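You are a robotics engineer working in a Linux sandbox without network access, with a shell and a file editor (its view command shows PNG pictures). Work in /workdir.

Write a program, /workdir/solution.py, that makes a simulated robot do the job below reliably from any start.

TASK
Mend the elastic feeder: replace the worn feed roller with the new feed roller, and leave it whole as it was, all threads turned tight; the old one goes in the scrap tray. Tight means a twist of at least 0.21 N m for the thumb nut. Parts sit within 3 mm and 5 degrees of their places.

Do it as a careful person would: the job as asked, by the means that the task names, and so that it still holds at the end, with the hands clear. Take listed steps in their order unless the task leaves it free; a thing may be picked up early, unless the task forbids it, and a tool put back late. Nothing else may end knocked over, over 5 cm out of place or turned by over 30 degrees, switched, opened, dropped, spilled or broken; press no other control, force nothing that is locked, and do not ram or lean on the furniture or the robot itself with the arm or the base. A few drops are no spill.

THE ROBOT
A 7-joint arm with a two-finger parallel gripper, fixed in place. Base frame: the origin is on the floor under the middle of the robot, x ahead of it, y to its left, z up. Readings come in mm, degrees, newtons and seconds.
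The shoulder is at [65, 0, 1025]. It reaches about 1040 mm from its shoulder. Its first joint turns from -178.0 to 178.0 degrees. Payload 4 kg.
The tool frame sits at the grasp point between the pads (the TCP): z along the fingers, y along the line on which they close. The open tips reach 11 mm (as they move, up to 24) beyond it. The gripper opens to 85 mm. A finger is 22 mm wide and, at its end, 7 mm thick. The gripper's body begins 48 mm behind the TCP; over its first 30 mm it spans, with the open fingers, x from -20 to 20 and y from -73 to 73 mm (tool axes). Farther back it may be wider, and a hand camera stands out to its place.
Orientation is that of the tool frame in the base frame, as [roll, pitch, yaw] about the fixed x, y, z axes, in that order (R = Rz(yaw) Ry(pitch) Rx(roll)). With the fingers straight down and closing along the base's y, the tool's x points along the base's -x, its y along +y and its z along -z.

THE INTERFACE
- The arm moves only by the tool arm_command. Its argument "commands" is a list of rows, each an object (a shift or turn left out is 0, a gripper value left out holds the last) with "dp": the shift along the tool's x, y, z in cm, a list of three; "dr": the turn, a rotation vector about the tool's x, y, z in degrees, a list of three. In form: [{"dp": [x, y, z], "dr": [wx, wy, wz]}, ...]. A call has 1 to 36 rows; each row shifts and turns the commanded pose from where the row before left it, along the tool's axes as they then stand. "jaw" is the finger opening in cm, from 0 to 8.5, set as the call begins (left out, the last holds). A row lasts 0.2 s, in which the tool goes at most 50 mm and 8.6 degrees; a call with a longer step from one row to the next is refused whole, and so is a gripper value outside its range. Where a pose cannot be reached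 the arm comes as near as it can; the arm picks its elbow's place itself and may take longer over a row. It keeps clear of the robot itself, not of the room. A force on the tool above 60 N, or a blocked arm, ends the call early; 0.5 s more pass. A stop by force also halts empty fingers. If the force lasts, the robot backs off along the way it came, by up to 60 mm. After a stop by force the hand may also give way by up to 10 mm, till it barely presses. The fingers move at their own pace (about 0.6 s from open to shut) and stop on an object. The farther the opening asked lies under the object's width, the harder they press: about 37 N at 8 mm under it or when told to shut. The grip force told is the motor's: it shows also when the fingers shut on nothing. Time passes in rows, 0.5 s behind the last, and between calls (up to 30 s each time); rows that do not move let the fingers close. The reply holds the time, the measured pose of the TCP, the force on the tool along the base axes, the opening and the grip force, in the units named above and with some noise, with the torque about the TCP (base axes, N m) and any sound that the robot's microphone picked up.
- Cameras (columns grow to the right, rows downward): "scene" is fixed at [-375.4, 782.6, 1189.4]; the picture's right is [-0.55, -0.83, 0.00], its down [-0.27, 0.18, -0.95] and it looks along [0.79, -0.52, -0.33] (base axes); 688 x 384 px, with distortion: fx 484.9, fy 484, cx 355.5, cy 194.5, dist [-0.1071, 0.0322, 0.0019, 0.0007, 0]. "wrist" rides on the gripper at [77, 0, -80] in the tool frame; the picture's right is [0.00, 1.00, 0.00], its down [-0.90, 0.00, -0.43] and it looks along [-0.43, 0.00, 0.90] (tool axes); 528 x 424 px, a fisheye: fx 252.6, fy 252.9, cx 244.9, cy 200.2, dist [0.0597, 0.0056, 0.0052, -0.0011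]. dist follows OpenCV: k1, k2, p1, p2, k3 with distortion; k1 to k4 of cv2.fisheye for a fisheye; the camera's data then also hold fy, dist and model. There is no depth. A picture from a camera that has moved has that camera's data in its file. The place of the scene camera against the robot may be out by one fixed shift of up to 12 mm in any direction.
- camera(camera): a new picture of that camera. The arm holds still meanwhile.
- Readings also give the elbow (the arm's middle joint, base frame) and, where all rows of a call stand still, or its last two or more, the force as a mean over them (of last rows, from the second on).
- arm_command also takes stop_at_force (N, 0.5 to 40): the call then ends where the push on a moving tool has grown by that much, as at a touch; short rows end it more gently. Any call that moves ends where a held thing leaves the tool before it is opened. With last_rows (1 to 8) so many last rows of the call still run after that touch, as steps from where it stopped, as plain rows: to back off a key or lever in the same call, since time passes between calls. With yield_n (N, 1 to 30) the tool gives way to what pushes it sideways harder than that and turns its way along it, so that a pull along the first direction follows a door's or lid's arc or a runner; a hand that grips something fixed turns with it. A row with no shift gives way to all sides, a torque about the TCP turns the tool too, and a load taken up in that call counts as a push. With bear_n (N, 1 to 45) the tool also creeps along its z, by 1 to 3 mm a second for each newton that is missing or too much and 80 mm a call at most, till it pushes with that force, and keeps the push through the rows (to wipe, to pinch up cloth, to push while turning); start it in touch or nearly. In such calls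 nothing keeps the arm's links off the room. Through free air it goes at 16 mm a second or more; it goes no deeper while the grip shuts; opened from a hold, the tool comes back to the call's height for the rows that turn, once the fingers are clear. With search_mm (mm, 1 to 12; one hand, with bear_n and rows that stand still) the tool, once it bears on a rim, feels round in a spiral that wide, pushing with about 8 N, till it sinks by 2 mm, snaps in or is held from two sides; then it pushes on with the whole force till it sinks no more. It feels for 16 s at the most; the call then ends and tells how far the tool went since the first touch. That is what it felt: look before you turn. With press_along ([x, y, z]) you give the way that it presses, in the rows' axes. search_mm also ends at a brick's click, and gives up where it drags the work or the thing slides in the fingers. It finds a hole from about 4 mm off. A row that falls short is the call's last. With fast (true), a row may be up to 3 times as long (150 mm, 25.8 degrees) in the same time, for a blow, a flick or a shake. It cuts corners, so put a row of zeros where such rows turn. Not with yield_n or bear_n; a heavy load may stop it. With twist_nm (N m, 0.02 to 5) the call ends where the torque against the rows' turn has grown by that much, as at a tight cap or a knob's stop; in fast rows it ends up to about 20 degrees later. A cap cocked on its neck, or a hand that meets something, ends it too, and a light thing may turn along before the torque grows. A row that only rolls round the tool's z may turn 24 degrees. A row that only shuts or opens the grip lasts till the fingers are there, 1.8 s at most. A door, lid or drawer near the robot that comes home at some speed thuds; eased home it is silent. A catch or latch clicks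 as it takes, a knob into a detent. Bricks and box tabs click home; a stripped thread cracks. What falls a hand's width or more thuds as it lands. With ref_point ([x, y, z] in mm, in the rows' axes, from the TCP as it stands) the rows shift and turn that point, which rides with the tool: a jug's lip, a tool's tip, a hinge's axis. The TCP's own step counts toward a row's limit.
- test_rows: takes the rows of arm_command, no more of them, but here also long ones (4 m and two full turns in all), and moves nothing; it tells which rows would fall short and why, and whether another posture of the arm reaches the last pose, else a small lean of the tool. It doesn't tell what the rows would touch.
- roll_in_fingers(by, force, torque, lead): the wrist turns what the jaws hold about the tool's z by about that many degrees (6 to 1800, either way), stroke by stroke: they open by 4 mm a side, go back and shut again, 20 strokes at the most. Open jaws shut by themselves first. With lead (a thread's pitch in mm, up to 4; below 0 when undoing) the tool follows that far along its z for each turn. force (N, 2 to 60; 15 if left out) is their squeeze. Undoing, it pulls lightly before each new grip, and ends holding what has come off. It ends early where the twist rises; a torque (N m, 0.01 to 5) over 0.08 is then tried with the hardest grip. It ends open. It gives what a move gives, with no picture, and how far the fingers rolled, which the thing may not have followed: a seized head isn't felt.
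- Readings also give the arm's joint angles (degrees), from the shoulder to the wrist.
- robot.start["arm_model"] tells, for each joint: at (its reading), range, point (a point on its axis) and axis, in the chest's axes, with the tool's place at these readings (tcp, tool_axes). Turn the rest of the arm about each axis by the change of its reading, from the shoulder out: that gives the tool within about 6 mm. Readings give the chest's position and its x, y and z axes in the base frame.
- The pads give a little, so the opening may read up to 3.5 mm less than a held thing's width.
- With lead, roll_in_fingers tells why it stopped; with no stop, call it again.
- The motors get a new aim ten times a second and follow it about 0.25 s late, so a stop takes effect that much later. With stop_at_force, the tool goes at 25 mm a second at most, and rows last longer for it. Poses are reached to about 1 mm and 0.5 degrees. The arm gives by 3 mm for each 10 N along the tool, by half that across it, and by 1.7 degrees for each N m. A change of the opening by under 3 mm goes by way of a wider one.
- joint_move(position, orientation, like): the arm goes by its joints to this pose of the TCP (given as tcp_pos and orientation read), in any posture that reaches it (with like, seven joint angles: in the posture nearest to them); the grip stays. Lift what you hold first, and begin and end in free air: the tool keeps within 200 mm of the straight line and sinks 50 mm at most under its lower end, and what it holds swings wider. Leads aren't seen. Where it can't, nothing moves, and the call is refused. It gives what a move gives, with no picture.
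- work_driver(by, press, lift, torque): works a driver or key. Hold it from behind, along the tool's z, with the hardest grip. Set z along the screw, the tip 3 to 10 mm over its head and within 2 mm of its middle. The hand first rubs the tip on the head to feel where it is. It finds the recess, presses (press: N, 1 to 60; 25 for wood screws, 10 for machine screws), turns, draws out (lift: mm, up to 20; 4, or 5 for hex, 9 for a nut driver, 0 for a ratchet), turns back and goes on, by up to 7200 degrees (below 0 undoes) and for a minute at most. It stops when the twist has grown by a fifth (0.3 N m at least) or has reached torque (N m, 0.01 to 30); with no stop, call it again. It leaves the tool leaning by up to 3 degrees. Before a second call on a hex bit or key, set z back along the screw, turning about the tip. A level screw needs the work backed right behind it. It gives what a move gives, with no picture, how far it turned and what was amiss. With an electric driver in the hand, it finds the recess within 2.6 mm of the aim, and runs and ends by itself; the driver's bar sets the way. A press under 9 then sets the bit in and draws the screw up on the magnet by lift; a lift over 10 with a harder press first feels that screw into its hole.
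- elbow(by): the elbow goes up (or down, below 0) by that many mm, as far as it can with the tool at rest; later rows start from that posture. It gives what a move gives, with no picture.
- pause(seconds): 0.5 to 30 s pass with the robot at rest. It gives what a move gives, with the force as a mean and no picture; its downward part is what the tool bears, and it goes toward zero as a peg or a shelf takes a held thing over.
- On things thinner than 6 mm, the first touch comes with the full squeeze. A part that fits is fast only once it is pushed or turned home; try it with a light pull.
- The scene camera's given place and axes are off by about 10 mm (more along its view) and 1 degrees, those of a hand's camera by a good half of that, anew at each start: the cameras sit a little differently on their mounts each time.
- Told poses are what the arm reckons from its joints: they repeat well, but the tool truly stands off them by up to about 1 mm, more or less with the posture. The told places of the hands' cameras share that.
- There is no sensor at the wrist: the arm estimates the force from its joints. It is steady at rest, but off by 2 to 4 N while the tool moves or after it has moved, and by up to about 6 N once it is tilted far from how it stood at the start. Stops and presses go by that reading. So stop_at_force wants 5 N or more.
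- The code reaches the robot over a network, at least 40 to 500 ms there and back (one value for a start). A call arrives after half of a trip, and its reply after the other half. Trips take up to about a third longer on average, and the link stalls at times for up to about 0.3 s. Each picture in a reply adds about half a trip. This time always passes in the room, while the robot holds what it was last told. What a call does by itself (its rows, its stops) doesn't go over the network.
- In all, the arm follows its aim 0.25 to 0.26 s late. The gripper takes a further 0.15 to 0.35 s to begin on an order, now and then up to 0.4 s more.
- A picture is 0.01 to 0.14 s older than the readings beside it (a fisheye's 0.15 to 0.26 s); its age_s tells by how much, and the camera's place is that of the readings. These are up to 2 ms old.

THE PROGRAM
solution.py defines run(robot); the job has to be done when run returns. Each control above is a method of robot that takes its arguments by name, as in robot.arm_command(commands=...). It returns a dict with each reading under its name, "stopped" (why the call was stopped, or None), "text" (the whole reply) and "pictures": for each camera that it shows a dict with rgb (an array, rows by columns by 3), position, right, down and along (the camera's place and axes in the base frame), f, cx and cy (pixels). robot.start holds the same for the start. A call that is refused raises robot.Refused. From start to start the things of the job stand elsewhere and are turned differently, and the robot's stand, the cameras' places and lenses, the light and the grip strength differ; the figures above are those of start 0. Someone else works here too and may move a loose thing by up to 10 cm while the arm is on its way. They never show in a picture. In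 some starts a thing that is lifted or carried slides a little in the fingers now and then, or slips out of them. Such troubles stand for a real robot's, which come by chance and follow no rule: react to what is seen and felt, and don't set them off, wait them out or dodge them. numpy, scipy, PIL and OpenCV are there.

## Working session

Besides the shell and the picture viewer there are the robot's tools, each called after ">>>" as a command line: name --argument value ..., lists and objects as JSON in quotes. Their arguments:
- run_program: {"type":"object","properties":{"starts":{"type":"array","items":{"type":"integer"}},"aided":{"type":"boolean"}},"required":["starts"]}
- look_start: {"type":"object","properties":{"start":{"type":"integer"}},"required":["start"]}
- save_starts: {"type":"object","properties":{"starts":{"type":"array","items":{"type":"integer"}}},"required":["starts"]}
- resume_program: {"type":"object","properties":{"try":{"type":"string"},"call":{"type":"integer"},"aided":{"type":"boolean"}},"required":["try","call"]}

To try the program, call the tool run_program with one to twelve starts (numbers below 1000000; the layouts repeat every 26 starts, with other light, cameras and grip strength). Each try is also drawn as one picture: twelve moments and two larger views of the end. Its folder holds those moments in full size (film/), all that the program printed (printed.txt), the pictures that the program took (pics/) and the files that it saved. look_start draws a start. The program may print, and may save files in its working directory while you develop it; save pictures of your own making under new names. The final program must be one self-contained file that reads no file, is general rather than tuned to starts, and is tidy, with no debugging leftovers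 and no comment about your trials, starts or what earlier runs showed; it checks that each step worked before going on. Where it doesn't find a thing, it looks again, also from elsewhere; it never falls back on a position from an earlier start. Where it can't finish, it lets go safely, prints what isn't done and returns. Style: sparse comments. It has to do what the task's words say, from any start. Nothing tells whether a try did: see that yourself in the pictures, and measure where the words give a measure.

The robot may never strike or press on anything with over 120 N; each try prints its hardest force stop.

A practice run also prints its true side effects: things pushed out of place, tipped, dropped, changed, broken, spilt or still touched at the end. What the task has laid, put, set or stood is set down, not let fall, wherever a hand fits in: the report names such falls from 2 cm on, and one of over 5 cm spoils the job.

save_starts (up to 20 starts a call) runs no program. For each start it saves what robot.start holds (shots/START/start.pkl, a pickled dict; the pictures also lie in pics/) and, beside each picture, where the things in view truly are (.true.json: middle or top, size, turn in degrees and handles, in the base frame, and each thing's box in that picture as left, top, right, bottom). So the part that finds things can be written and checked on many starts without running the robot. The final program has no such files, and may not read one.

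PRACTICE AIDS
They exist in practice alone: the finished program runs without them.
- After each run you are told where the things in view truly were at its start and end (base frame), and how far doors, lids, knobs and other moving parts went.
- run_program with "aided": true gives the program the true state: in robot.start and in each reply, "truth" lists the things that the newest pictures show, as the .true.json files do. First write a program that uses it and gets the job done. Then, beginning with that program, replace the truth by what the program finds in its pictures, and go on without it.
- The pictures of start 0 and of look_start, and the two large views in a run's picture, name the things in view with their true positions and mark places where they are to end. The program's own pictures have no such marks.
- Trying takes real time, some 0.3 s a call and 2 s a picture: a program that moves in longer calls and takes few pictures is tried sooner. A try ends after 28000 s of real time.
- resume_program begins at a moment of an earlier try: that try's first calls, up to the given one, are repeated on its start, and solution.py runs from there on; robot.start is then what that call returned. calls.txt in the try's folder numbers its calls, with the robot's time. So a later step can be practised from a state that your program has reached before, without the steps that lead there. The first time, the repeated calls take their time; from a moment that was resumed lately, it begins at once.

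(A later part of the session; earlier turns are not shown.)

>>> run_program --starts '[0,4,5,7,8,12,16,17,19,22,23,25]' --aided true

```text
start 0: the program ran to its end; ended at 34 s after 21 calls; force stops 0; side effects: none; picture: runs/010_start0/film.png
truly, at the start (base frame, mm): elastic feeder base middle [415.0, 565.0, 754.0], turned -89.0 degrees; feed roller middle [518.0, 360.0, 719.0], turned -8.0 degrees; pinch roller middle [415.0, 545.0, 735.0], turned -89.0 degrees; bearing plate middle [415.0, 565.0, 758.0], turned -89.0 degrees; gear middle [414.0, 586.0, 768.0], turned -89.0 degrees; gear middle [415.0, 545.0, 768.0], turned -81.0 degrees; top plate middle [415.0, 565.0, 781.0], turned -89.0 degrees; hand wheel middle [414.0, 586.0, 794.0], turned -89.0 degrees; thumb nut middle [413.0, 643.0, 792.0], turned -89.0 degrees; thumb nut middle [417.0, 487.0, 792.0], turned -89.0 degrees; worn feed roller middle [414.0, 586.0, 735.0], turned -89.0 degrees
truly, at the end (base frame, mm): elastic feeder base middle [415.0, 565.0, 754.0], turned -89.0 degrees; feed roller middle [518.0, 360.0, 719.0], turned -8.0 degrees; pinch roller middle [415.0, 545.0, 735.0], turned -89.0 degrees; bearing plate middle [415.0, 565.0, 758.0], turned -89.0 degrees; gear middle [414.0, 586.0, 768.0], turned -89.0 degrees; gear middle [415.0, 545.0, 768.0], turned -81.0 degrees; top plate middle [415.0, 565.0, 781.0], turned -89.0 degrees; hand wheel middle [414.0, 586.0, 794.0], turned -89.0 degrees; thumb nut middle [413.0, 643.0, 792.0], turned -89.0 degrees; thumb nut middle [417.0, 487.0, 792.0], turned -89.0 degrees; worn feed roller middle [414.0, 586.0, 735.0], turned -89.0 degrees; scrap top [408.0, 202.0, 708.0], turned -136.0 degrees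; iron plug middle [420.0, 740.0, 725.0], turned 90.0 degrees; poly mailer middle [748.0, 480.0, 734.0], its own corners [[872.0, 274.0, 733.0], [890.0, 673.0, 735.0], [623.0, 687.0, 733.0], [605.0, 287.0, 733.0]], 100% lying open; banded mailer bundle middle [750.0, 480.0, 718.0], turned 86.0 degrees; scrap tray middle [408.0, 202.0, 720.0], turned -136.0 degrees
[3] jmove 5.2 [100.4, 558.0, 1029.9] [179.9, -12.2, 86.1] F [0.5, -1.7, -0.4] [0.14, 0.16, 0.05] w 85.0 0.1 J [88, 26, 4, 76, -2, 65, 2]  
[8] go [ 545.7  278.8 1030. ] 9.0 [545.6, 279.1, 1030.4] [-179.8, -11.7, 29.8] F [-1.1, -0.5, -0.7] [-0.01, -0.1, -0.04] w 85.0 0.1 J [43, 28, 22, 76, -12, 67, 9]  
[12] go [ 357.9  474.2 1030. ] 12.2 [358.3, 473.6, 1030.1] [-180.0, -11.9, 57.7] F [-0.4, -1.1, -1.7] [0.24, 0.05, 0.07] w 85.0 0.1 J [66, 27, 13, 76, -7, 66, 6]  
[15] go [415. 565. 894.] 14.9 [415.0, 564.8, 894.7] [-179.9, -0.1, 90.8] F [0.6, -0.9, -0.8] [0.1, 0.25, 0.01] w 85.0 0.2 J [59, 58, 5, 41, -4, 82, 35]  
[20] go [415. 565. 854.] 19.0 [415.9, 564.7, 854.3] [-180.0, -0.1, 1.1] F [-1.9, -1.2, 0.3] [0.05, -0.26, 0.05] w 85.0 0.1 J [65, 60, 21, 45, -19, 78, -48]  
[23] go [415. 565. 854.] 21.1 [415.6, 565.0, 855.1] [-179.9, -0.2, 91.1] F [-0.9, -0.3, 0.8] [0.15, 0.0, 0.08] w 85.0 0.0 J [45, 65, -42, 44, 38, 81, 18]  
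[26] go [415. 565. 854.] 23.7 [415.5, 564.6, 855.0] [179.9, 0.0, -178.8] F [0.4, -0.4, -0.9] [0.07, 0.22, -0.14] w 85.0 0.0 J [42, 69, -59, 43, 53, 86, 103]  
[30] go [415. 565. 854.] 26.4 [415.4, 564.6, 854.7] [-179.8, 0.1, 91.0] F [0.1, -0.4, 0.1] [-0.03, 0.14, 0.02] w 0.0 29.7 J [59, 59, 4, 44, -4, 77, 35]  
[33] go [415.7 523.  829. ] 28.2 [415.3, 523.4, 828.2] [-179.8, 0.1, 91.1] F [-0.4, -0.4, 0.5] [0.19, 0.03, 0.05] w 0.0 29.8 J [57, 55, 3, 59, -3, 66, 37]  
[40] go [415.7 523.  794. ] 32.1 [416.0, 523.5, 809.2] [-179.8, 0.1, 91.1] F [-0.1, 0.0, 0.6] [-0.09, 0.06, 0.09] w 0.0 29.5 J [57, 57, 3, 59, -3, 64, 37] stopped in row 14: the force on the tool changed by as much as was asked; the commanded pose now lies on the r 
[46] go [415. 565. 904.] 33.7 [414.7, 565.3, 903.6] [-180.0, -0.2, 91.1] F [-0.9, -1.1, -0.7] [0.14, 0.03, 0.07] w 85.0 0.1 J [59, 57, 3, 40, -3, 83, 34]

start 4: the program ran to its end; ended at 38 s after 21 calls; force stops 0; side effects: none; picture: runs/010_start4/film.png
truly, at the start (base frame, mm): elastic feeder base middle [500.0, 381.0, 754.0], turned -26.0 degrees; feed roller middle [670.0, 276.0, 719.0], turned 15.0 degrees; pinch roller middle [518.0, 372.0, 735.0], turned -26.0 degrees; bearing plate middle [500.0, 381.0, 758.0], turned -26.0 degrees; gear middle [481.0, 390.0, 768.0], turned -26.0 degrees; gear middle [518.0, 372.0, 768.0], turned -18.0 degrees; top plate middle [500.0, 381.0, 781.0], turned -26.0 degrees; hand wheel middle [481.0, 390.0, 794.0], turned -26.0 degrees; thumb nut middle [430.0, 415.0, 792.0], turned -26.0 degrees; thumb nut middle [570.0, 347.0, 792.0], turned -26.0 degrees; worn feed roller middle [481.0, 390.0, 735.0], turned -26.0 degrees; scrap top [757.0, 177.0, 708.0], turned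 -45.0 degrees
truly, at the end (base frame, mm): elastic feeder base middle [500.0, 381.0, 754.0], turned -26.0 degrees; feed roller middle [670.0, 276.0, 719.0], turned 15.0 degrees; pinch roller middle [518.0, 372.0, 735.0], turned -26.0 degrees; bearing plate middle [500.0, 381.0, 758.0], turned -26.0 degrees; top plate middle [500.0, 381.0, 781.0], turned -26.0 degrees; hand wheel middle [481.0, 390.0, 794.0], turned -26.0 degrees; thumb nut middle [430.0, 415.0, 792.0], turned -26.0 degrees; thumb nut middle [570.0, 347.0, 792.0], turned -26.0 degrees; worn feed roller middle [481.0, 390.0, 735.0], turned -26.0 degrees; scrap top [757.0, 177.0, 708.0], turned -45.0 degrees; scrap tray middle [757.0, 177.0, 720.0], turned -45.0 degrees; poly mailer middle [649.0, 692.0, 734.0], its own corners [[883.0, 633.0, 733.0], [614.0, 929.0, 735.0], [415.0, 750.0, 733.0], [685.0, 454.0, 733.0]], 100% lying open; banded mailer bundle middle [651.0, 693.0, 718.0], turned 131.0 degrees; iron plug middle [233.0, 643.0, 725.0], turned 135.0 degrees
[7] jmove 8.2 [606.1, 124.6, 1030.1] [179.8, -12.0, 13.0] F [-0.1, 1.0, 0.2] [0.05, -0.04, -0.02] w 85.2 0.0 J [11, 27, -3, 76, 2, 66, -1]  
[14] go [ 261.7  522.4 1030. ] 12.8 [262.3, 522.0, 1030.0] [180.0, -11.8, 68.9] F [-1.4, 1.4, -0.3] [-0.15, -0.23, -0.04] w 85.2 0.2 J [55, 29, -23, 75, 13, 67, -9]  
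[17] go [ 483.3  366.6 1030. ] 16.0 [482.8, 367.2, 1029.7] [179.9, -12.2, 41.3] F [-1.4, 0.0, 0.1] [0.07, -0.17, -0.04] w 85.2 0.0 J [32, 27, -14, 76, 8, 65, -5]  
[22] go [500. 381. 894.] 19.6 [500.0, 380.9, 894.5] [179.9, -0.2, -26.1] F [0.4, 0.4, -1.0] [0.01, 0.15, 0.08] w 85.2 0.0 J [43, 44, 3, 69, -2, 67, -65]  
[27] go [500. 381. 854.] 23.1 [500.2, 380.8, 854.9] [180.0, 0.0, -116.1] F [0.3, -0.7, 1.7] [0.22, 0.05, 0.0] w 85.2 0.0 J [54, 48, 25, 72, -20, 64, -143]  
[32] go [500. 381. 854.] 25.4 [500.9, 380.6, 855.0] [179.9, -0.3, -25.8] F [0.1, 0.2, 0.0] [0.11, 0.07, -0.03] w 85.2 0.1 J [21, 54, -43, 71, 37, 69, -91]  
[35] go [500. 381. 854.] 28.0 [500.0, 380.7, 854.4] [179.9, -0.2, 64.4] F [1.3, 0.4, 0.1] [0.14, 0.3, 0.09] w 85.2 0.0 J [12, 68, -74, 71, 64, 84, -14]  
[38] go [500. 381. 854.] 31.0 [500.2, 380.6, 854.2] [180.0, 0.0, -26.0] F [-0.8, 1.9, 0.0] [-0.25, 0.0, -0.03] w 0.0 26.2 J [35, 47, -12, 72, 10, 62, -73]  
[39] go [537.7 362.6 829. ] 32.1 [537.4, 362.4, 828.7] [180.0, 0.1, -26.0] F [0.4, 0.0, 0.2] [0.14, 0.14, -0.05] w 0.0 26.6 J [32, 51, -11, 68, 10, 61, -69]  
[47] go [537.7 362.6 794. ] 35.9 [537.9, 362.0, 808.8] [180.0, 0.0, -26.0] F [1.1, 0.4, 0.4] [0.02, 0.1, -0.01] w 0.0 26.5 J [32, 53, -11, 69, 10, 59, -70] stopped in row 14: the force on the tool changed by as much as was asked; the commanded pose now lies on the r 
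[54] go [500. 381. 904.] 37.8 [499.5, 381.0, 904.1] [-179.7, -0.1, -26.1] F [0.8, 1.3, -0.3] [-0.03, 0.08, -0.01] w 85.2 0.1 J [35, 44, -11, 68, 8, 68, -72]

start 5: the program ran to its end; ended at 33 s after 21 calls; force stops 0; side effects: none; picture: runs/010_start5/film.png
truly, at the start (base frame, mm): elastic feeder base middle [522.0, -109.0, 754.0], turned -100.0 degrees; feed roller middle [243.0, -239.0, 719.0], turned 159.0 degrees; pinch roller middle [519.0, -129.0, 735.0], turned -100.0 degrees; bearing plate middle [522.0, -109.0, 758.0], turned -100.0 degrees; gear middle [526.0, -89.0, 768.0], turned -100.0 degrees; gear middle [519.0, -129.0, 768.0], turned -92.0 degrees; top plate middle [522.0, -109.0, 781.0], turned -100.0 degrees; hand wheel middle [526.0, -89.0, 794.0], turned -100.0 degrees; thumb nut middle [536.0, -32.0, 792.0], turned -100.0 degrees; thumb nut middle [509.0, -186.0, 792.0], turned -100.0 degrees; worn feed roller middle [526.0, -89.0, 735.0], turned -100.0 degrees; scrap top [318.0, -332.0, 708.0], turned -135.0 degrees; scrap tray middle [318.0, -332.0, 720.0], turned -135.0 degrees; leaflet middle [70.0, -521.0, 837.0], turned -132.0 degrees
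truly, at the end (base frame, mm): elastic feeder base middle [522.0, -109.0, 754.0], turned -100.0 degrees; feed roller middle [243.0, -239.0, 719.0], turned 159.0 degrees; pinch roller middle [519.0, -129.0, 735.0], turned -100.0 degrees; bearing plate middle [522.0, -109.0, 758.0], turned -100.0 degrees; gear middle [526.0, -89.0, 768.0], turned -100.0 degrees; gear middle [519.0, -129.0, 768.0], turned -92.0 degrees; top plate middle [522.0, -109.0, 781.0], turned -100.0 degrees; hand wheel middle [526.0, -89.0, 794.0], turned -100.0 degrees; thumb nut middle [536.0, -32.0, 792.0], turned -100.0 degrees; thumb nut middle [509.0, -186.0, 792.0], turned -100.0 degrees; worn feed roller middle [526.0, -89.0, 735.0], turned -100.0 degrees; scrap top [318.0, -332.0, 708.0], turned -135.0 degrees; scrap tray middle [318.0, -332.0, 720.0], turned -135.0 degrees; poly mailer middle [833.0, -225.0, 734.0], its own corners [[775.0, -459.0, 733.0], [1070.0, -190.0, 735.0], [891.0, 9.0, 733.0], [596.0, -260.0, 733.0]], 100% lying open; banded mailer bundle middle [834.0, -226.0, 718.0], turned 41.0 degrees; iron plug middle [785.0, 191.0, 725.0], turned 45.0 degrees
[4] jmove 7.0 [401.6, -299.7, 1030.2] [-179.9, -11.9, -41.4] F [0.5, -2.4, 0.2] [0.34, -0.14, 0.1] w 85.2 0.1 J [-52, 13, -13, 96, 4, 59, -4]  
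[9] go [ 499.8  115.6 1030. ] 10.4 [499.4, 116.3, 1029.5] [-179.9, -11.8, 14.8] F [2.7, -1.1, -0.1] [0.25, 0.14, 0.16] w 85.2 0.1 J [-12, 16, -34, 95, 12, 60, -10]  
[12] go [ 502.5 -104.4 1030. ] 12.8 [502.7, -105.1, 1029.7] [-179.7, -12.1, -13.4] F [2.5, -1.6, -1.9] [0.11, 0.07, 0.14] w 85.2 0.0 J [-32, 14, -24, 96, 7, 59, -6]  
[16] go [ 522. -109.  894.] 16.1 [522.1, -108.8, 893.9] [-179.8, 0.0, -99.9] F [1.5, -0.5, 1.1] [0.1, 0.19, 0.12] w 85.2 0.0 J [-15, 31, -2, 94, 1, 54, -88]  
[20] go [ 522. -109.  854.] 19.6 [521.8, -108.8, 854.2] [-179.9, 0.1, 170.1] F [2.1, -1.8, -0.3] [0.32, 0.17, 0.06] w 85.2 0.1 J [1, 35, 22, 98, -16, 50, -162]  
[24] go [ 522. -109.  854.] 22.0 [522.4, -108.7, 854.1] [179.9, -0.2, -100.0] F [3.4, -1.6, -0.2] [0.23, 0.24, 0.12] w 85.2 0.0 J [-38, 41, -40, 96, 31, 55, -114]  
[27] go [ 522. -109.  854.] 24.3 [522.1, -108.9, 854.0] [-179.8, 0.1, -9.9] F [2.5, -1.1, -0.3] [0.24, 0.17, 0.01] w 85.2 0.2 J [-52, 64, -81, 95, 65, 80, -48]  
[30] go [ 522. -109.  854.] 26.4 [522.3, -108.8, 854.3] [-179.9, 0.0, -100.3] F [1.1, -1.8, -0.6] [0.18, 0.0, 0.0] w 0.0 29.8 J [-26, 36, -20, 96, 15, 50, -100]  
[32] go [ 514.7 -150.4  829. ] 27.5 [515.0, -149.8, 828.8] [179.9, 0.1, -100.0] F [2.8, -1.6, 0.6] [0.29, 0.2, 0.04] w 0.0 30.0 J [-30, 39, -19, 97, 16, 47, -95]  
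[38] go [ 514.7 -150.4  794. ] 31.1 [514.7, -150.2, 808.6] [179.9, 0.0, -100.0] F [0.7, -2.8, 1.4] [0.5, 0.0, 0.06] w 0.0 29.0 J [-30, 41, -17, 98, 16, 44, -96] stopped in row 13: the force on the tool changed by as much as was asked; the commanded pose now lies on the r 
[42] go [ 522. -109.  904.] 33.0 [522.2, -108.5, 904.3] [179.9, -0.2, -99.9] F [1.9, -0.9, -0.1] [0.22, 0.25, 0.02] w 85.2 0.0 J [-26, 32, -19, 93, 12, 57, -97]

start 7: the program ran to its end; ended at 39 s after 21 calls; force stops 0; side effects: none; picture: runs/010_start7/film.png
truly, at the start (base frame, mm): elastic feeder base middle [412.0, -456.0, 754.0], turned 178.0 degrees; feed roller middle [255.0, -602.0, 719.0], turned -91.0 degrees; pinch roller middle [391.0, -456.0, 735.0], turned 178.0 degrees; bearing plate middle [412.0, -456.0, 758.0], turned 178.0 degrees; gear middle [432.0, -457.0, 768.0], turned 178.0 degrees; gear middle [391.0, -456.0, 768.0], turned -175.0 degrees; top plate middle [412.0, -456.0, 781.0], turned 178.0 degrees; hand wheel middle [432.0, -457.0, 794.0], turned 178.0 degrees; thumb nut middle [490.0, -460.0, 792.0], turned 178.0 degrees; thumb nut middle [334.0, -453.0, 792.0], turned 178.0 degrees; worn feed roller middle [432.0, -457.0, 735.0], turned 178.0 degrees
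truly, at the end (base frame, mm): elastic feeder base middle [412.0, -456.0, 754.0], turned 178.0 degrees; feed roller middle [255.0, -602.0, 719.0], turned -91.0 degrees; pinch roller middle [391.0, -456.0, 735.0], turned 178.0 degrees; bearing plate middle [412.0, -456.0, 758.0], turned 178.0 degrees; gear middle [432.0, -457.0, 768.0], turned 178.0 degrees; gear middle [391.0, -456.0, 768.0], turned -175.0 degrees; top plate middle [412.0, -456.0, 781.0], turned 178.0 degrees; hand wheel middle [432.0, -457.0, 794.0], turned 178.0 degrees; thumb nut middle [490.0, -460.0, 792.0], turned 178.0 degrees; thumb nut middle [334.0, -453.0, 792.0], turned 178.0 degrees; worn feed roller middle [432.0, -457.0, 735.0], turned 178.0 degrees; scrap top [40.0, -560.0, 708.0], turned 180.0 degrees; iron plug middle [740.0, -520.0, 725.0], turned 0.0 degrees; scrap tray middle [40.0, -560.0, 720.0], turned 180.0 degrees; poly mailer middle [480.0, -848.0, 734.0], its own corners [[273.0, -972.0, 733.0], [673.0, -991.0, 735.0], [687.0, -724.0, 733.0], [287.0, -705.0, 733.0]], 100% lying open; banded mailer bundle middle [480.0, -850.0, 718.0], turned -4.0 degrees
[5] jmove 8.9 [566.8, -229.3, 1029.4] [-179.8, -11.8, -24.6] F [-1.1, -0.2, -0.9] [0.09, -0.34, 0.11] w 85.3 0.1 J [-24, 26, 1, 76, -1, 66, 1]  
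[11] go [ 153.4 -548.2 1030. ] 13.5 [154.0, -547.4, 1029.4] [179.9, -11.9, -80.1] F [-0.8, -1.4, -1.0] [0.15, -0.39, 0.12] w 85.3 0.1 J [-66, 27, 23, 77, -12, 66, 10]  
[15] go [ 399.8 -440.2 1030. ] 16.8 [399.4, -440.0, 1029.8] [179.8, -12.1, -52.4] F [-0.3, 0.8, -1.1] [0.0, -0.42, -0.01] w 85.3 0.0 J [-45, 26, 12, 77, -6, 65, 5]  
[19] go [ 412. -456.  894.] 19.4 [411.2, -456.6, 894.1] [-179.9, -0.2, -2.1] F [-0.7, 0.1, -0.6] [-0.11, -0.12, 0.08] w 85.3 0.0 J [-53, 43, 0, 71, 0, 66, 50]  
[22] go [ 412. -456.  854.] 22.9 [411.5, -456.0, 854.5] [-179.9, 0.0, -92.2] F [-0.9, -0.2, -0.7] [0.16, -0.28, 0.16] w 85.3 0.0 J [-41, 47, 22, 74, -18, 62, -27]  
[26] go [ 412. -456.  854.] 25.8 [412.6, -455.4, 854.3] [179.9, 0.0, -2.1] F [-0.7, -1.0, -1.1] [0.25, -0.21, 0.08] w 85.3 0.1 J [-74, 54, -45, 72, 38, 68, 25]  
[29] go [ 412. -456.  854.] 28.4 [412.0, -455.7, 854.6] [179.7, -0.1, 88.0] F [0.5, -0.5, -0.2] [-0.07, 0.08, 0.11] w 85.3 0.1 J [-82, 67, -75, 72, 63, 83, 102]  
[32] go [ 412. -456.  854.] 31.1 [413.0, -455.7, 854.9] [179.8, 0.1, -2.0] F [0.0, -0.8, -1.0] [0.07, -0.21, -0.04] w 0.0 33.6 J [-58, 47, -12, 73, 10, 61, 44]  
[34] go [ 370.  -454.5  829. ] 33.0 [369.9, -454.3, 829.6] [179.8, 0.1, -2.0] F [0.6, -0.4, -0.9] [0.16, -0.11, -0.02] w 0.0 33.6 J [-62, 45, -11, 81, 10, 54, 46]  
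[41] go [ 370.  -454.5  794. ] 37.0 [370.3, -454.5, 808.9] [179.9, 0.1, -2.0] F [-0.6, -0.4, 1.3] [-0.04, -0.17, 0.15] w 0.0 34.2 J [-62, 47, -11, 82, 10, 52, 46] stopped in row 14: the force on the tool changed by as much as was asked; the commanded pose now lies on the r 
[47] go [ 412. -456.  904.] 38.9 [412.9, -456.0, 904.2] [179.8, 0.2, -1.9] F [-0.8, -1.5, -0.4] [0.22, -0.09, -0.04] w 85.3 0.0 J [-58, 44, -12, 69, 9, 68, 44]

start 8: the program ran to its end; ended at 33 s after 21 calls; force stops 0; side effects: none; picture: runs/010_start8/film.png
truly, at the start (base frame, mm): elastic feeder base middle [491.0, -149.0, 754.0], turned -157.0 degrees; feed roller middle [313.0, -113.0, 719.0], turned -152.0 degrees; pinch roller middle [473.0, -157.0, 735.0], turned -157.0 degrees; bearing plate middle [491.0, -149.0, 758.0], turned -157.0 degrees; top plate middle [491.0, -149.0, 781.0], turned -157.0 degrees; hand wheel middle [510.0, -141.0, 794.0], turned -157.0 degrees; thumb nut middle [563.0, -118.0, 792.0], turned -157.0 degrees; thumb nut middle [420.0, -180.0, 792.0], turned -157.0 degrees; worn feed roller middle [510.0, -141.0, 735.0], turned -157.0 degrees; scrap top [318.0, -332.0, 708.0], turned -135.0 degrees; scrap tray middle [318.0, -332.0, 720.0], turned -135.0 degrees; leaflet middle [76.0, -533.0, 837.0], turned -129.0 degrees
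truly, at the end (base frame, mm): elastic feeder base middle [491.0, -149.0, 754.0], turned -157.0 degrees; feed roller middle [313.0, -113.0, 719.0], turned -152.0 degrees; pinch roller middle [473.0, -157.0, 735.0], turned -157.0 degrees; bearing plate middle [491.0, -149.0, 758.0], turned -157.0 degrees; top plate middle [491.0, -149.0, 781.0], turned -157.0 degrees; hand wheel middle [510.0, -141.0, 794.0], turned -157.0 degrees; thumb nut middle [563.0, -118.0, 792.0], turned -157.0 degrees; thumb nut middle [420.0, -180.0, 792.0], turned -157.0 degrees; worn feed roller middle [510.0, -141.0, 735.0], turned -157.0 degrees; scrap top [318.0, -332.0, 708.0], turned -135.0 degrees; scrap tray middle [318.0, -332.0, 720.0], turned -135.0 degrees; poly mailer middle [833.0, -225.0, 734.0], its own corners [[775.0, -459.0, 733.0], [1070.0, -190.0, 735.0], [891.0, 9.0, 733.0], [596.0, -260.0, 733.0]], 100% lying open; banded mailer bundle middle [834.0, -226.0, 718.0], turned 41.0 degrees
[5] jmove 6.8 [356.7, -319.3, 1029.6] [-180.0, -12.1, -47.2] F [0.8, 1.0, -0.7] [-0.04, 0.0, 0.01] w 85.1 0.1 J [-62, 11, -18, 99, 5, 58, -4]  
[10] go [ 490.7   67.7 1030. ] 10.7 [490.3, 66.8, 1030.7] [179.9, -11.9, 8.7] F [0.9, -0.9, 0.8] [0.26, 0.09, 0.13] w 85.1 0.0 J [-25, 14, -42, 98, 13, 60, -12]  
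[14] go [ 472.1 -142.5 1030. ] 13.6 [472.2, -141.7, 1029.7] [179.9, -11.9, -19.1] F [-0.6, -1.9, -0.6] [0.37, -0.03, 0.15] w 85.1 0.0 J [-44, 13, -31, 98, 9, 59, -8]  
[17] go [ 491. -149.  894.] 15.7 [491.1, -148.3, 894.1] [-179.7, 0.1, 23.2] F [-0.3, 0.6, -0.6] [-0.11, -0.03, 0.16] w 85.1 0.1 J [-42, 34, -34, 97, 22, 56, 23]  
[21] go [ 491. -149.  854.] 19.1 [491.1, -148.5, 854.7] [179.9, 0.0, -67.1] F [0.3, 0.8, 0.2] [-0.15, -0.12, 0.15] w 85.1 0.1 J [-26, 33, -10, 100, 8, 47, -55]  
[25] go [ 491. -149.  854.] 21.1 [491.9, -149.2, 855.4] [180.0, -0.1, 23.2] F [-0.6, 0.7, 1.3] [-0.13, -0.4, 0.07] w 85.1 0.1 J [-58, 57, -74, 99, 58, 72, -7]  
[29] go [ 491. -149.  854.] 23.6 [491.1, -148.1, 854.5] [-180.0, -0.1, 113.2] F [0.7, 0.4, 0.4] [-0.01, 0.03, 0.1] w 85.1 0.2 J [-60, 72, -92, 99, 71, 89, 74]  
[32] go [ 491. -149.  854.] 25.8 [490.9, -148.4, 854.9] [-179.9, -0.2, 23.0] F [0.6, 1.3, 0.1] [-0.15, -0.09, 0.14] w 0.0 27.7 J [-41, 38, -34, 100, 26, 51, 19]  
[34] go [ 452.3 -165.4  829. ] 26.9 [452.2, -164.9, 829.8] [-179.9, -0.3, 23.2] F [0.4, 0.9, 0.7] [-0.14, -0.1, 0.13] w 0.0 27.5 J [-45, 37, -33, 107, 28, 44, 21]  
[41] go [ 452.3 -165.4  794. ] 30.5 [452.7, -164.9, 809.0] [-179.9, -0.2, 23.2] F [-0.1, 1.6, 1.7] [-0.21, 0.03, -0.01] w 0.0 27.9 J [-44, 39, -31, 108, 29, 41, 19] stopped in row 13: the force on the tool changed by as much as was asked; the commanded pose now lies on the r 
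[46] go [ 491. -149.  904.] 32.8 [491.1, -148.8, 903.7] [179.9, 0.0, 22.9] F [-0.3, 0.9, -0.1] [-0.1, -0.22, 0.17] w 85.1 0.0 J [-42, 33, -35, 96, 22, 58, 22]

start 12: the program ran to its end; ended at 37 s after 21 calls; force stops 0; side effects: none; picture: runs/010_start12/film.png
truly, at the start (base frame, mm): elastic feeder base middle [697.0, 229.0, 754.0], turned -84.0 degrees; feed roller middle [720.0, 23.0, 719.0], turned -40.0 degrees; pinch roller middle [700.0, 208.0, 735.0], turned -84.0 degrees; bearing plate middle [697.0, 229.0, 758.0], turned -84.0 degrees; gear middle [695.0, 249.0, 768.0], turned -84.0 degrees; gear middle [700.0, 208.0, 768.0], turned -76.0 degrees; top plate middle [697.0, 229.0, 781.0], turned -84.0 degrees; hand wheel middle [695.0, 249.0, 794.0], turned -84.0 degrees; thumb nut middle [689.0, 306.0, 792.0], turned -84.0 degrees; thumb nut middle [706.0, 151.0, 792.0], turned -84.0 degrees; worn feed roller middle [695.0, 249.0, 735.0], turned -84.0 degrees; scrap top [710.0, -160.0, 708.0], turned -90.0 degrees
truly, at the end (base frame, mm): elastic feeder base middle [697.0, 229.0, 754.0], turned -84.0 degrees; feed roller middle [720.0, 23.0, 719.0], turned -40.0 degrees; pinch roller middle [700.0, 208.0, 735.0], turned -84.0 degrees; bearing plate middle [697.0, 229.0, 758.0], turned -84.0 degrees; gear middle [695.0, 249.0, 768.0], turned -84.0 degrees; gear middle [700.0, 208.0, 768.0], turned -76.0 degrees; top plate middle [697.0, 229.0, 781.0], turned -84.0 degrees; hand wheel middle [695.0, 249.0, 794.0], turned -84.0 degrees; thumb nut middle [689.0, 306.0, 792.0], turned -84.0 degrees; thumb nut middle [706.0, 151.0, 792.0], turned -84.0 degrees; worn feed roller middle [695.0, 249.0, 735.0],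 turned -84.0 degrees; scrap top [710.0, -160.0, 708.0], turned -90.0 degrees; poly mailer middle [998.0, 280.0, 734.0], its own corners [[1122.0, 74.0, 733.0], [1141.0, 473.0, 735.0], [873.0, 487.0, 733.0], [855.0, 88.0, 733.0]], 100% lying open; iron plug middle [670.0, 540.0, 725.0], turned 90.0 degrees; banded mailer bundle middle [1000.0, 280.0, 718.0], turned 86.0 degrees; scrap tray middle [710.0, -160.0, 720.0], turned -90.0 degrees
[6] jmove 8.1 [614.4, -79.5, 1029.6] [-180.0, -11.8, -8.0] F [1.1, 1.0, 0.9] [-0.18, 0.16, -0.23] w 85.2 0.0 J [-7, 27, 2, 76, -1, 66, 1]  
[13] go [ 436.4  414.7 1030. ] 12.5 [436.7, 414.1, 1030.3] [179.9, -12.0, 47.8] F [1.3, 1.3, 2.5] [-0.42, 0.1, -0.09] w 85.2 0.1 J [37, 28, -18, 75, 10, 66, -7]  
[16] go [ 587.   189.4 1030. ] 15.6 [585.9, 190.7, 1030.8] [-180.0, -11.8, 19.7] F [1.1, 0.2, -0.8] [-0.08, 0.07, 0.02] w 85.2 0.1 J [15, 27, -8, 75, 5, 66, -4]  
[21] go [697. 229. 894.] 19.2 [697.1, 228.7, 894.9] [-179.8, 0.0, 96.0] F [2.0, 1.9, 0.9] [-0.32, 0.25, -0.05] w 85.2 0.1 J [14, 62, -21, 35, 18, 86, 70]  
[26] go [697. 229. 854.] 22.5 [696.9, 229.1, 855.0] [-179.9, 0.2, 6.0] F [0.6, 2.2, 1.2] [-0.39, 0.02, -0.05] w 85.2 0.1 J [18, 62, -6, 40, 5, 79, -16]  
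[31] go [697. 229. 854.] 24.9 [696.6, 228.6, 855.2] [-179.8, 0.1, 96.3] F [3.8, 0.1, 0.8] [0.01, 0.51, -0.08] w 85.2 0.0 J [8, 68, -48, 39, 44, 85, 61]  
[34] go [697. 229. 854.] 27.4 [696.7, 228.7, 855.1] [179.9, 0.0, -173.7] F [1.3, 2.4, 0.1] [-0.4, 0.09, 0.03] w 85.2 0.0 J [4, 73, -69, 39, 63, 91, 146]  
[38] go [697. 229. 854.] 30.4 [696.3, 228.4, 853.5] [-179.8, -0.1, 96.2] F [2.1, 0.2, 1.7] [0.03, 0.2, -0.13] w 0.0 32.1 J [17, 62, -8, 40, 8, 79, 74]  
[39] go [701.4 187.2 829. ] 31.4 [700.7, 187.9, 829.1] [-179.9, -0.2, 96.2] F [1.6, 0.6, -1.3] [-0.12, 0.13, -0.05] w 0.0 31.8 J [13, 61, -9, 46, 8, 74, 77]  
[45] go [701.4 187.2 794. ] 35.0 [700.9, 187.3, 808.5] [-179.8, -0.1, 96.2] F [1.5, -0.1, 3.9] [-0.06, 0.12, -0.02] w 0.0 31.7 J [13, 63, -9, 47, 8, 71, 76] stopped in row 14: the force on the tool changed by as much as was asked; the commanded pose now lies on the r 
[50] go [697. 229. 904.] 36.6 [696.4, 229.2, 903.7] [-179.8, 0.0, 96.1] F [-1.4, 0.0, 1.3] [-0.11, -0.28, 0.03] w 85.2 0.0 J [17, 60, -9, 34, 8, 86, 74]

start 16: the program ran to its end; ended at 32 s after 21 calls; force stops 0; side effects: none; picture: runs/010_start16/film.png
truly, at the start (base frame, mm): elastic feeder base middle [658.0, -227.0, 754.0], turned -165.0 degrees; feed roller middle [554.0, -390.0, 719.0], turned -110.0 degrees; pinch roller middle [638.0, -232.0, 735.0], turned -165.0 degrees; bearing plate middle [658.0, -227.0, 758.0], turned -165.0 degrees; top plate middle [658.0, -227.0, 781.0], turned -165.0 degrees; hand wheel middle [678.0, -222.0, 794.0], turned -165.0 degrees; thumb nut middle [733.0, -206.0, 792.0], turned -165.0 degrees; thumb nut middle [583.0, -248.0, 792.0], turned -165.0 degrees; worn feed roller middle [678.0, -222.0, 735.0], turned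 -165.0 degrees; scrap top [398.0, -247.0, 708.0], turned -52.0 degrees; scrap tray middle [398.0, -247.0, 720.0], turned -52.0 degrees
truly, at the end (base frame, mm): elastic feeder base middle [658.0, -227.0, 754.0], turned -165.0 degrees; feed roller middle [554.0, -390.0, 719.0], turned -110.0 degrees; pinch roller middle [638.0, -232.0, 735.0], turned -165.0 degrees; bearing plate middle [658.0, -227.0, 758.0], turned -165.0 degrees; top plate middle [658.0, -227.0, 781.0], turned -165.0 degrees; hand wheel middle [678.0, -222.0, 794.0], turned -165.0 degrees; thumb nut middle [733.0, -206.0, 792.0], turned -165.0 degrees; thumb nut middle [583.0, -248.0, 792.0], turned -165.0 degrees; worn feed roller middle [678.0, -222.0, 735.0], turned -165.0 degrees; scrap top [398.0, -247.0, 708.0], turned -52.0 degrees; scrap tray middle [398.0, -247.0, 720.0], turned -52.0 degrees; poly mailer middle [939.0, -331.0, 734.0], its own corners [[881.0, -565.0, 733.0], [1176.0, -296.0, 735.0], [997.0, -97.0, 733.0], [702.0, -366.0, 733.0]], 100% lying open; banded mailer bundle middle [940.0, -333.0, 718.0], turned 41.0 degrees; iron plug middle [891.0, 85.0, 725.0], turned 45.0 degrees
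[6] jmove 7.7 [615.4, 70.4, 1029.3] [180.0, -12.0, 7.0] F [0.0, 0.3, -1.8] [-0.28, -0.19, -0.01] w 85.3 0.0 J [5, 27, -3, 76, 2, 65, -1]  
[13] go [ 429.  -421.3 1030. ] 11.4 [429.1, -421.8, 1030.1] [-179.9, -11.9, -49.1] F [-1.1, 0.8, -1.8] [-0.28, -0.36, 0.08] w 85.3 0.1 J [-38, 27, 18, 76, -10, 66, 7]  
[16] go [ 583.5 -198.7 1030. ] 13.7 [583.4, -198.0, 1029.8] [-179.9, -12.1, -20.7] F [-0.5, -0.4, -1.8] [-0.06, -0.23, 0.07] w 85.3 0.0 J [-16, 26, 8, 76, -4, 65, 3]  
[19] go [ 658. -227.  894.] 15.4 [657.9, -228.0, 894.3] [-180.0, 0.1, 14.9] F [0.3, 1.1, 0.2] [-0.34, 0.04, 0.02] w 85.3 0.1 J [-21, 53, 0, 51, 0, 76, 36]  
[24] go [ 658. -227.  854.] 18.6 [658.4, -226.7, 853.4] [-179.9, 0.1, -75.1] F [0.4, 0.7, 0.2] [-0.17, -0.09, 0.22] w 85.3 0.0 J [-14, 55, 19, 55, -16, 72, -46]  
[28] go [ 658. -227.  854.] 20.5 [657.6, -227.0, 855.1] [-180.0, 0.0, 15.4] F [1.0, 0.7, -2.1] [-0.11, 0.09, 0.1] w 85.3 0.0 J [-37, 62, -47, 54, 42, 78, 16]  
[32] go [ 658. -227.  854.] 22.8 [658.0, -227.3, 854.4] [179.9, -0.2, 104.9] F [-0.3, 1.4, -1.4] [-0.35, -0.04, 0.13] w 85.3 0.2 J [-41, 67, -63, 53, 55, 84, 100]  
[36] go [ 658. -227.  854.] 25.3 [657.8, -227.3, 854.6] [-179.7, 0.1, 15.1] F [1.4, -0.2, -0.9] [-0.12, 0.22, 0.07] w 0.0 33.8 J [-20, 55, 1, 54, -1, 71, 37]  
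[37] go [ 617.4 -237.9  829. ] 26.5 [617.0, -238.1, 830.1] [-179.7, 0.0, 15.2] F [1.3, -0.6, -0.8] [-0.05, 0.16, 0.05] w 0.0 33.9 J [-23, 52, 1, 66, -1, 62, 39]  
[45] go [ 617.4 -237.9  794. ] 30.2 [617.1, -238.3, 808.4] [-179.7, 0.1, 15.2] F [0.4, -0.1, 0.3] [0.01, 0.11, 0.17] w 0.0 33.6 J [-23, 53, 1, 67, -1, 60, 39] stopped in row 15: the force on the tool changed by as much as was asked; the commanded pose now lies on the r 
[49] go [ 658. -227.  904.] 32.1 [657.9, -227.1, 904.7] [-179.9, -0.1, 15.1] F [0.8, 1.2, 0.3] [-0.21, 0.01, 0.05] w 85.3 0.0 J [-21, 52, 1, 50, -1, 78, 37]

start 17: the program ran to its end; ended at 31 s after 21 calls; force stops 0; side effects: none; picture: runs/010_start17/film.png
truly, at the start (base frame, mm): elastic feeder base middle [434.0, 247.0, 754.0], turned -101.0 degrees; feed roller middle [278.0, 255.0, 719.0], turned 154.0 degrees; pinch roller middle [430.0, 227.0, 735.0], turned -101.0 degrees; bearing plate middle [434.0, 247.0, 758.0], turned -101.0 degrees; top plate middle [434.0, 247.0, 781.0], turned -101.0 degrees; hand wheel middle [438.0, 267.0, 794.0], turned -101.0 degrees; thumb nut middle [450.0, 324.0, 792.0], turned -101.0 degrees; thumb nut middle [419.0, 171.0, 792.0], turned -101.0 degrees; worn feed roller middle [438.0, 267.0, 735.0], turned -101.0 degrees; scrap top [349.0, 31.0, 708.0], turned -141.0 degrees; iron plug middle [370.0, 690.0, 725.0], turned 90.0 degrees
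truly, at the end (base frame, mm): elastic feeder base middle [434.0, 247.0, 754.0], turned -101.0 degrees; feed roller middle [278.0, 255.0, 719.0], turned 154.0 degrees; pinch roller middle [430.0, 227.0, 735.0], turned -101.0 degrees; bearing plate middle [434.0, 247.0, 758.0], turned -101.0 degrees; top plate middle [434.0, 247.0, 781.0], turned -101.0 degrees; hand wheel middle [438.0, 267.0, 794.0], turned -101.0 degrees; thumb nut middle [450.0, 324.0, 792.0], turned -101.0 degrees; thumb nut middle [419.0, 171.0, 792.0], turned -101.0 degrees; worn feed roller middle [438.0, 267.0, 735.0], turned -101.0 degrees; scrap top [349.0, 31.0, 708.0], turned -141.0 degrees; scrap tray middle [349.0, 31.0, 720.0], turned -141.0 degrees; poly mailer middle [698.0, 430.0, 734.0], its own corners [[822.0, 224.0, 733.0], [841.0, 623.0, 735.0], [573.0, 637.0, 733.0], [555.0, 237.0, 733.0]], 100% lying open; banded mailer bundle middle [700.0, 430.0, 718.0], turned 86.0 degrees
[4] jmove 6.4 [264.7, 375.6, 1029.9] [179.8, -12.1, 61.5] F [-0.5, 0.5, -2.2] [0.12, -0.26, -0.17] w 85.3 0.0 J [45, 10, -19, 100, 5, 58, -4]  
[8] go [ 486.3   40.6 1030. ] 10.1 [486.1, 41.2, 1029.7] [-180.0, -11.9, 5.2] F [0.2, -0.7, 2.4] [0.13, 0.04, 0.07] w 85.3 0.0 J [12, 9, 7, 101, -2, 58, 1]  
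[11] go [ 417.3  236.  1030. ] 12.8 [417.8, 235.5, 1029.9] [179.8, -12.2, 33.3] F [1.2, 0.1, -1.0] [0.25, 0.17, -0.11] w 85.3 0.0 J [28, 10, -7, 101, 2, 58, -2]  
[14] go [434. 247. 894.] 15.5 [434.1, 246.8, 894.8] [-180.0, 0.2, 79.1] F [0.6, -1.4, 0.2] [0.2, 0.06, -0.06] w 85.3 0.1 J [25, 29, -13, 99, 8, 53, 39]  
[17] go [434. 247. 854.] 18.7 [434.1, 246.4, 854.2] [179.9, 0.1, -11.2] F [0.0, -1.5, 0.2] [0.24, -0.1, 0.08] w 85.3 0.1 J [40, 32, 11, 102, -8, 46, -37]  
[20] go [434. 247. 854.] 20.6 [434.3, 246.1, 855.1] [-179.9, 0.2, 79.2] F [1.3, -1.1, 0.4] [0.35, 0.12, -0.08] w 85.3 0.0 J [0, 45, -55, 101, 43, 58, 8]  
[22] go [434. 247. 854.] 22.8 [433.9, 247.3, 854.9] [179.8, 0.0, 168.9] F [-0.1, 0.4, 0.9] [0.24, 0.02, -0.02] w 85.3 0.1 J [-8, 70, -90, 101, 70, 86, 77]  
[25] go [434. 247. 854.] 24.6 [433.8, 247.0, 854.6] [-179.9, 0.1, 78.9] F [0.0, 0.2, -0.1] [0.15, -0.02, -0.04] w 0.0 21.9 J [12, 36, -32, 101, 24, 50, 24]  
[26] go [426.  205.8 829. ] 25.6 [426.1, 205.8, 830.1] [-180.0, 0.0, 78.9] F [-0.3, 0.0, 0.5] [0.01, 0.07, 0.13] w 0.0 22.3 J [8, 36, -31, 108, 26, 43, 26]  
[31] go [426.  205.8 794. ] 29.1 [425.5, 205.2, 809.0] [-179.9, 0.1, 78.9] F [-1.3, -0.7, 1.3] [0.25, -0.09, 0.07] w 0.0 22.0 J [9, 38, -29, 109, 28, 40, 24] stopped in row 14: the force on the tool changed by as much as was asked; the commanded pose now lies on the r 
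[36] go [434. 247. 904.] 31.2 [434.2, 246.8, 903.1] [-179.9, 0.0, 78.8] F [-0.3, -0.6, -1.2] [0.3, -0.07, 0.02] w 85.3 0.0 J [11, 32, -34, 98, 21, 57, 27]

start 19: the program ran to its end; ended at 31 s after 21 calls; force stops 0; side effects: none; picture: runs/010_start19/film.png
truly, at the start (base frame, mm): elastic feeder base middle [442.0, -484.0, 754.0], turned -73.0 degrees; feed roller middle [310.0, -515.0, 719.0], turned 98.0 degrees; pinch roller middle [449.0, -503.0, 735.0], turned -73.0 degrees; bearing plate middle [442.0, -484.0, 758.0], turned -73.0 degrees; top plate middle [442.0, -484.0, 781.0], turned -73.0 degrees; hand wheel middle [436.0, -464.0, 794.0], turned -73.0 degrees; thumb nut middle [419.0, -409.0, 792.0], turned -73.0 degrees; thumb nut middle [466.0, -558.0, 792.0], turned -73.0 degrees; worn feed roller middle [436.0, -464.0, 735.0], turned -73.0 degrees; scrap top [269.0, -713.0, 708.0], turned -8.0 degrees; poly mailer middle [698.0, -320.0, 734.0], its own corners [[823.0, -526.0, 733.0], [841.0, -127.0, 735.0], [574.0, -113.0, 733.0], [555.0, -513.0, 733.0]], 100% lying open; iron plug middle [370.0, -60.0, 725.0], turned 90.0 degrees; banded mailer bundle middle [700.0, -320.0, 718.0], turned 86.0 degrees
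truly, at the end (base frame, mm): elastic feeder base middle [442.0, -484.0, 754.0], turned -73.0 degrees; feed roller middle [310.0, -515.0, 719.0], turned 98.0 degrees; pinch roller middle [449.0, -503.0, 735.0], turned -73.0 degrees; bearing plate middle [442.0, -484.0, 758.0], turned -73.0 degrees; top plate middle [442.0, -484.0, 781.0], turned -73.0 degrees; hand wheel middle [436.0, -464.0, 794.0], turned -73.0 degrees; thumb nut middle [419.0, -409.0, 792.0], turned -73.0 degrees; thumb nut middle [466.0, -558.0, 792.0], turned -73.0 degrees; worn feed roller middle [436.0, -464.0, 735.0], turned -73.0 degrees; scrap top [269.0, -713.0, 708.0], turned -8.0 degrees; scrap tray middle [269.0, -713.0, 720.0], turned -8.0 degrees; poly mailer middle [698.0, -320.0, 734.0], its own corners [[823.0, -526.0, 733.0], [841.0, -127.0, 735.0], [574.0, -113.0, 733.0], [555.0, -513.0, 733.0]], 100% lying open; banded mailer bundle middle [700.0, -320.0, 718.0], turned 86.0 degrees
[4] jmove 7.5 [572.2, -225.5, 1030.0] [-179.8, -12.1, -24.0] F [-0.9, 1.5, -1.0] [-0.17, -0.3, -0.01] w 85.2 0.0 J [-26, 27, -3, 76, 2, 65, -1]  
[8] go [ 160. -551. 1030.] 11.1 [159.7, -551.1, 1030.0] [-179.7, -11.8, -79.7] F [0.4, 1.4, -2.1] [-0.33, 0.07, -0.01] w 85.2 0.1 J [-69, 27, 19, 76, -10, 67, 8]  
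[11] go [ 406.9 -439.6 1030. ] 13.2 [407.6, -439.5, 1029.6] [179.8, -11.7, -51.8] F [-0.9, 0.9, -1.0] [0.01, -0.18, -0.01] w 85.2 0.0 J [-46, 27, 10, 76, -5, 66, 4]  
[14] go [ 442. -484.  894.] 14.8 [442.1, -484.4, 895.0] [-179.9, 0.1, -73.2] F [0.3, 0.0, -0.7] [-0.01, -0.07, -0.03] w 85.2 0.1 J [-46, 49, 14, 59, -11, 73, -15]  
[17] go [ 442. -484.  854.] 18.0 [441.7, -484.5, 854.4] [-180.0, 0.0, -163.2] F [1.3, -0.1, -0.5] [-0.01, 0.01, 0.04] w 85.2 0.1 J [-37, 54, 34, 63, -28, 71, -94]  
[19] go [ 442. -484.  854.] 19.8 [441.8, -484.0, 855.2] [-179.9, 0.2, -72.6] F [0.0, 0.8, -1.4] [-0.14, 0.03, -0.06] w 85.2 0.1 J [-66, 56, -34, 61, 29, 71, -37]  
[22] go [ 442. -484.  854.] 22.0 [441.5, -484.4, 854.8] [179.8, 0.1, 16.9] F [0.7, 0.9, -1.8] [-0.13, 0.0, -0.09] w 85.2 0.1 J [-74, 64, -60, 61, 53, 80, 40]  
[25] go [ 442. -484.  854.] 24.6 [442.0, -483.7, 854.2] [-179.9, 0.0, -73.1] F [-0.4, 1.1, -0.8] [-0.14, -0.1, 0.03] w 0.0 31.0 J [-50, 51, 4, 62, -4, 67, -19]  
[25] go [ 454.3 -524.2  829. ] 25.6 [454.0, -524.7, 829.5] [180.0, 0.1, -73.1] F [0.3, 2.0, -0.8] [-0.19, 0.1, -0.03] w 0.0 31.0 J [-52, 59, 4, 51, -4, 71, -18]  
[33] go [ 454.3 -524.2  794. ] 29.2 [454.1, -524.7, 808.7] [-179.9, 0.0, -73.1] F [-0.5, 0.4, 0.2] [0.0, -0.11, -0.03] w 0.0 31.3 J [-52, 60, 4, 52, -4, 68, -18] stopped in row 14: the force on the tool changed by as much as was asked; the commanded pose now lies on the r 
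[37] go [ 442. -484.  904.] 30.5 [441.1, -483.7, 903.9] [180.0, 0.1, -73.2] F [0.2, 2.0, -2.8] [-0.14, -0.02, -0.05] w 85.2 0.0 J [-50, 48, 5, 58, -4, 74, -19]

start 22: the program ran to its end; ended at 37 s after 21 calls; force stops 0; side effects: none; picture: runs/010_start22/film.png
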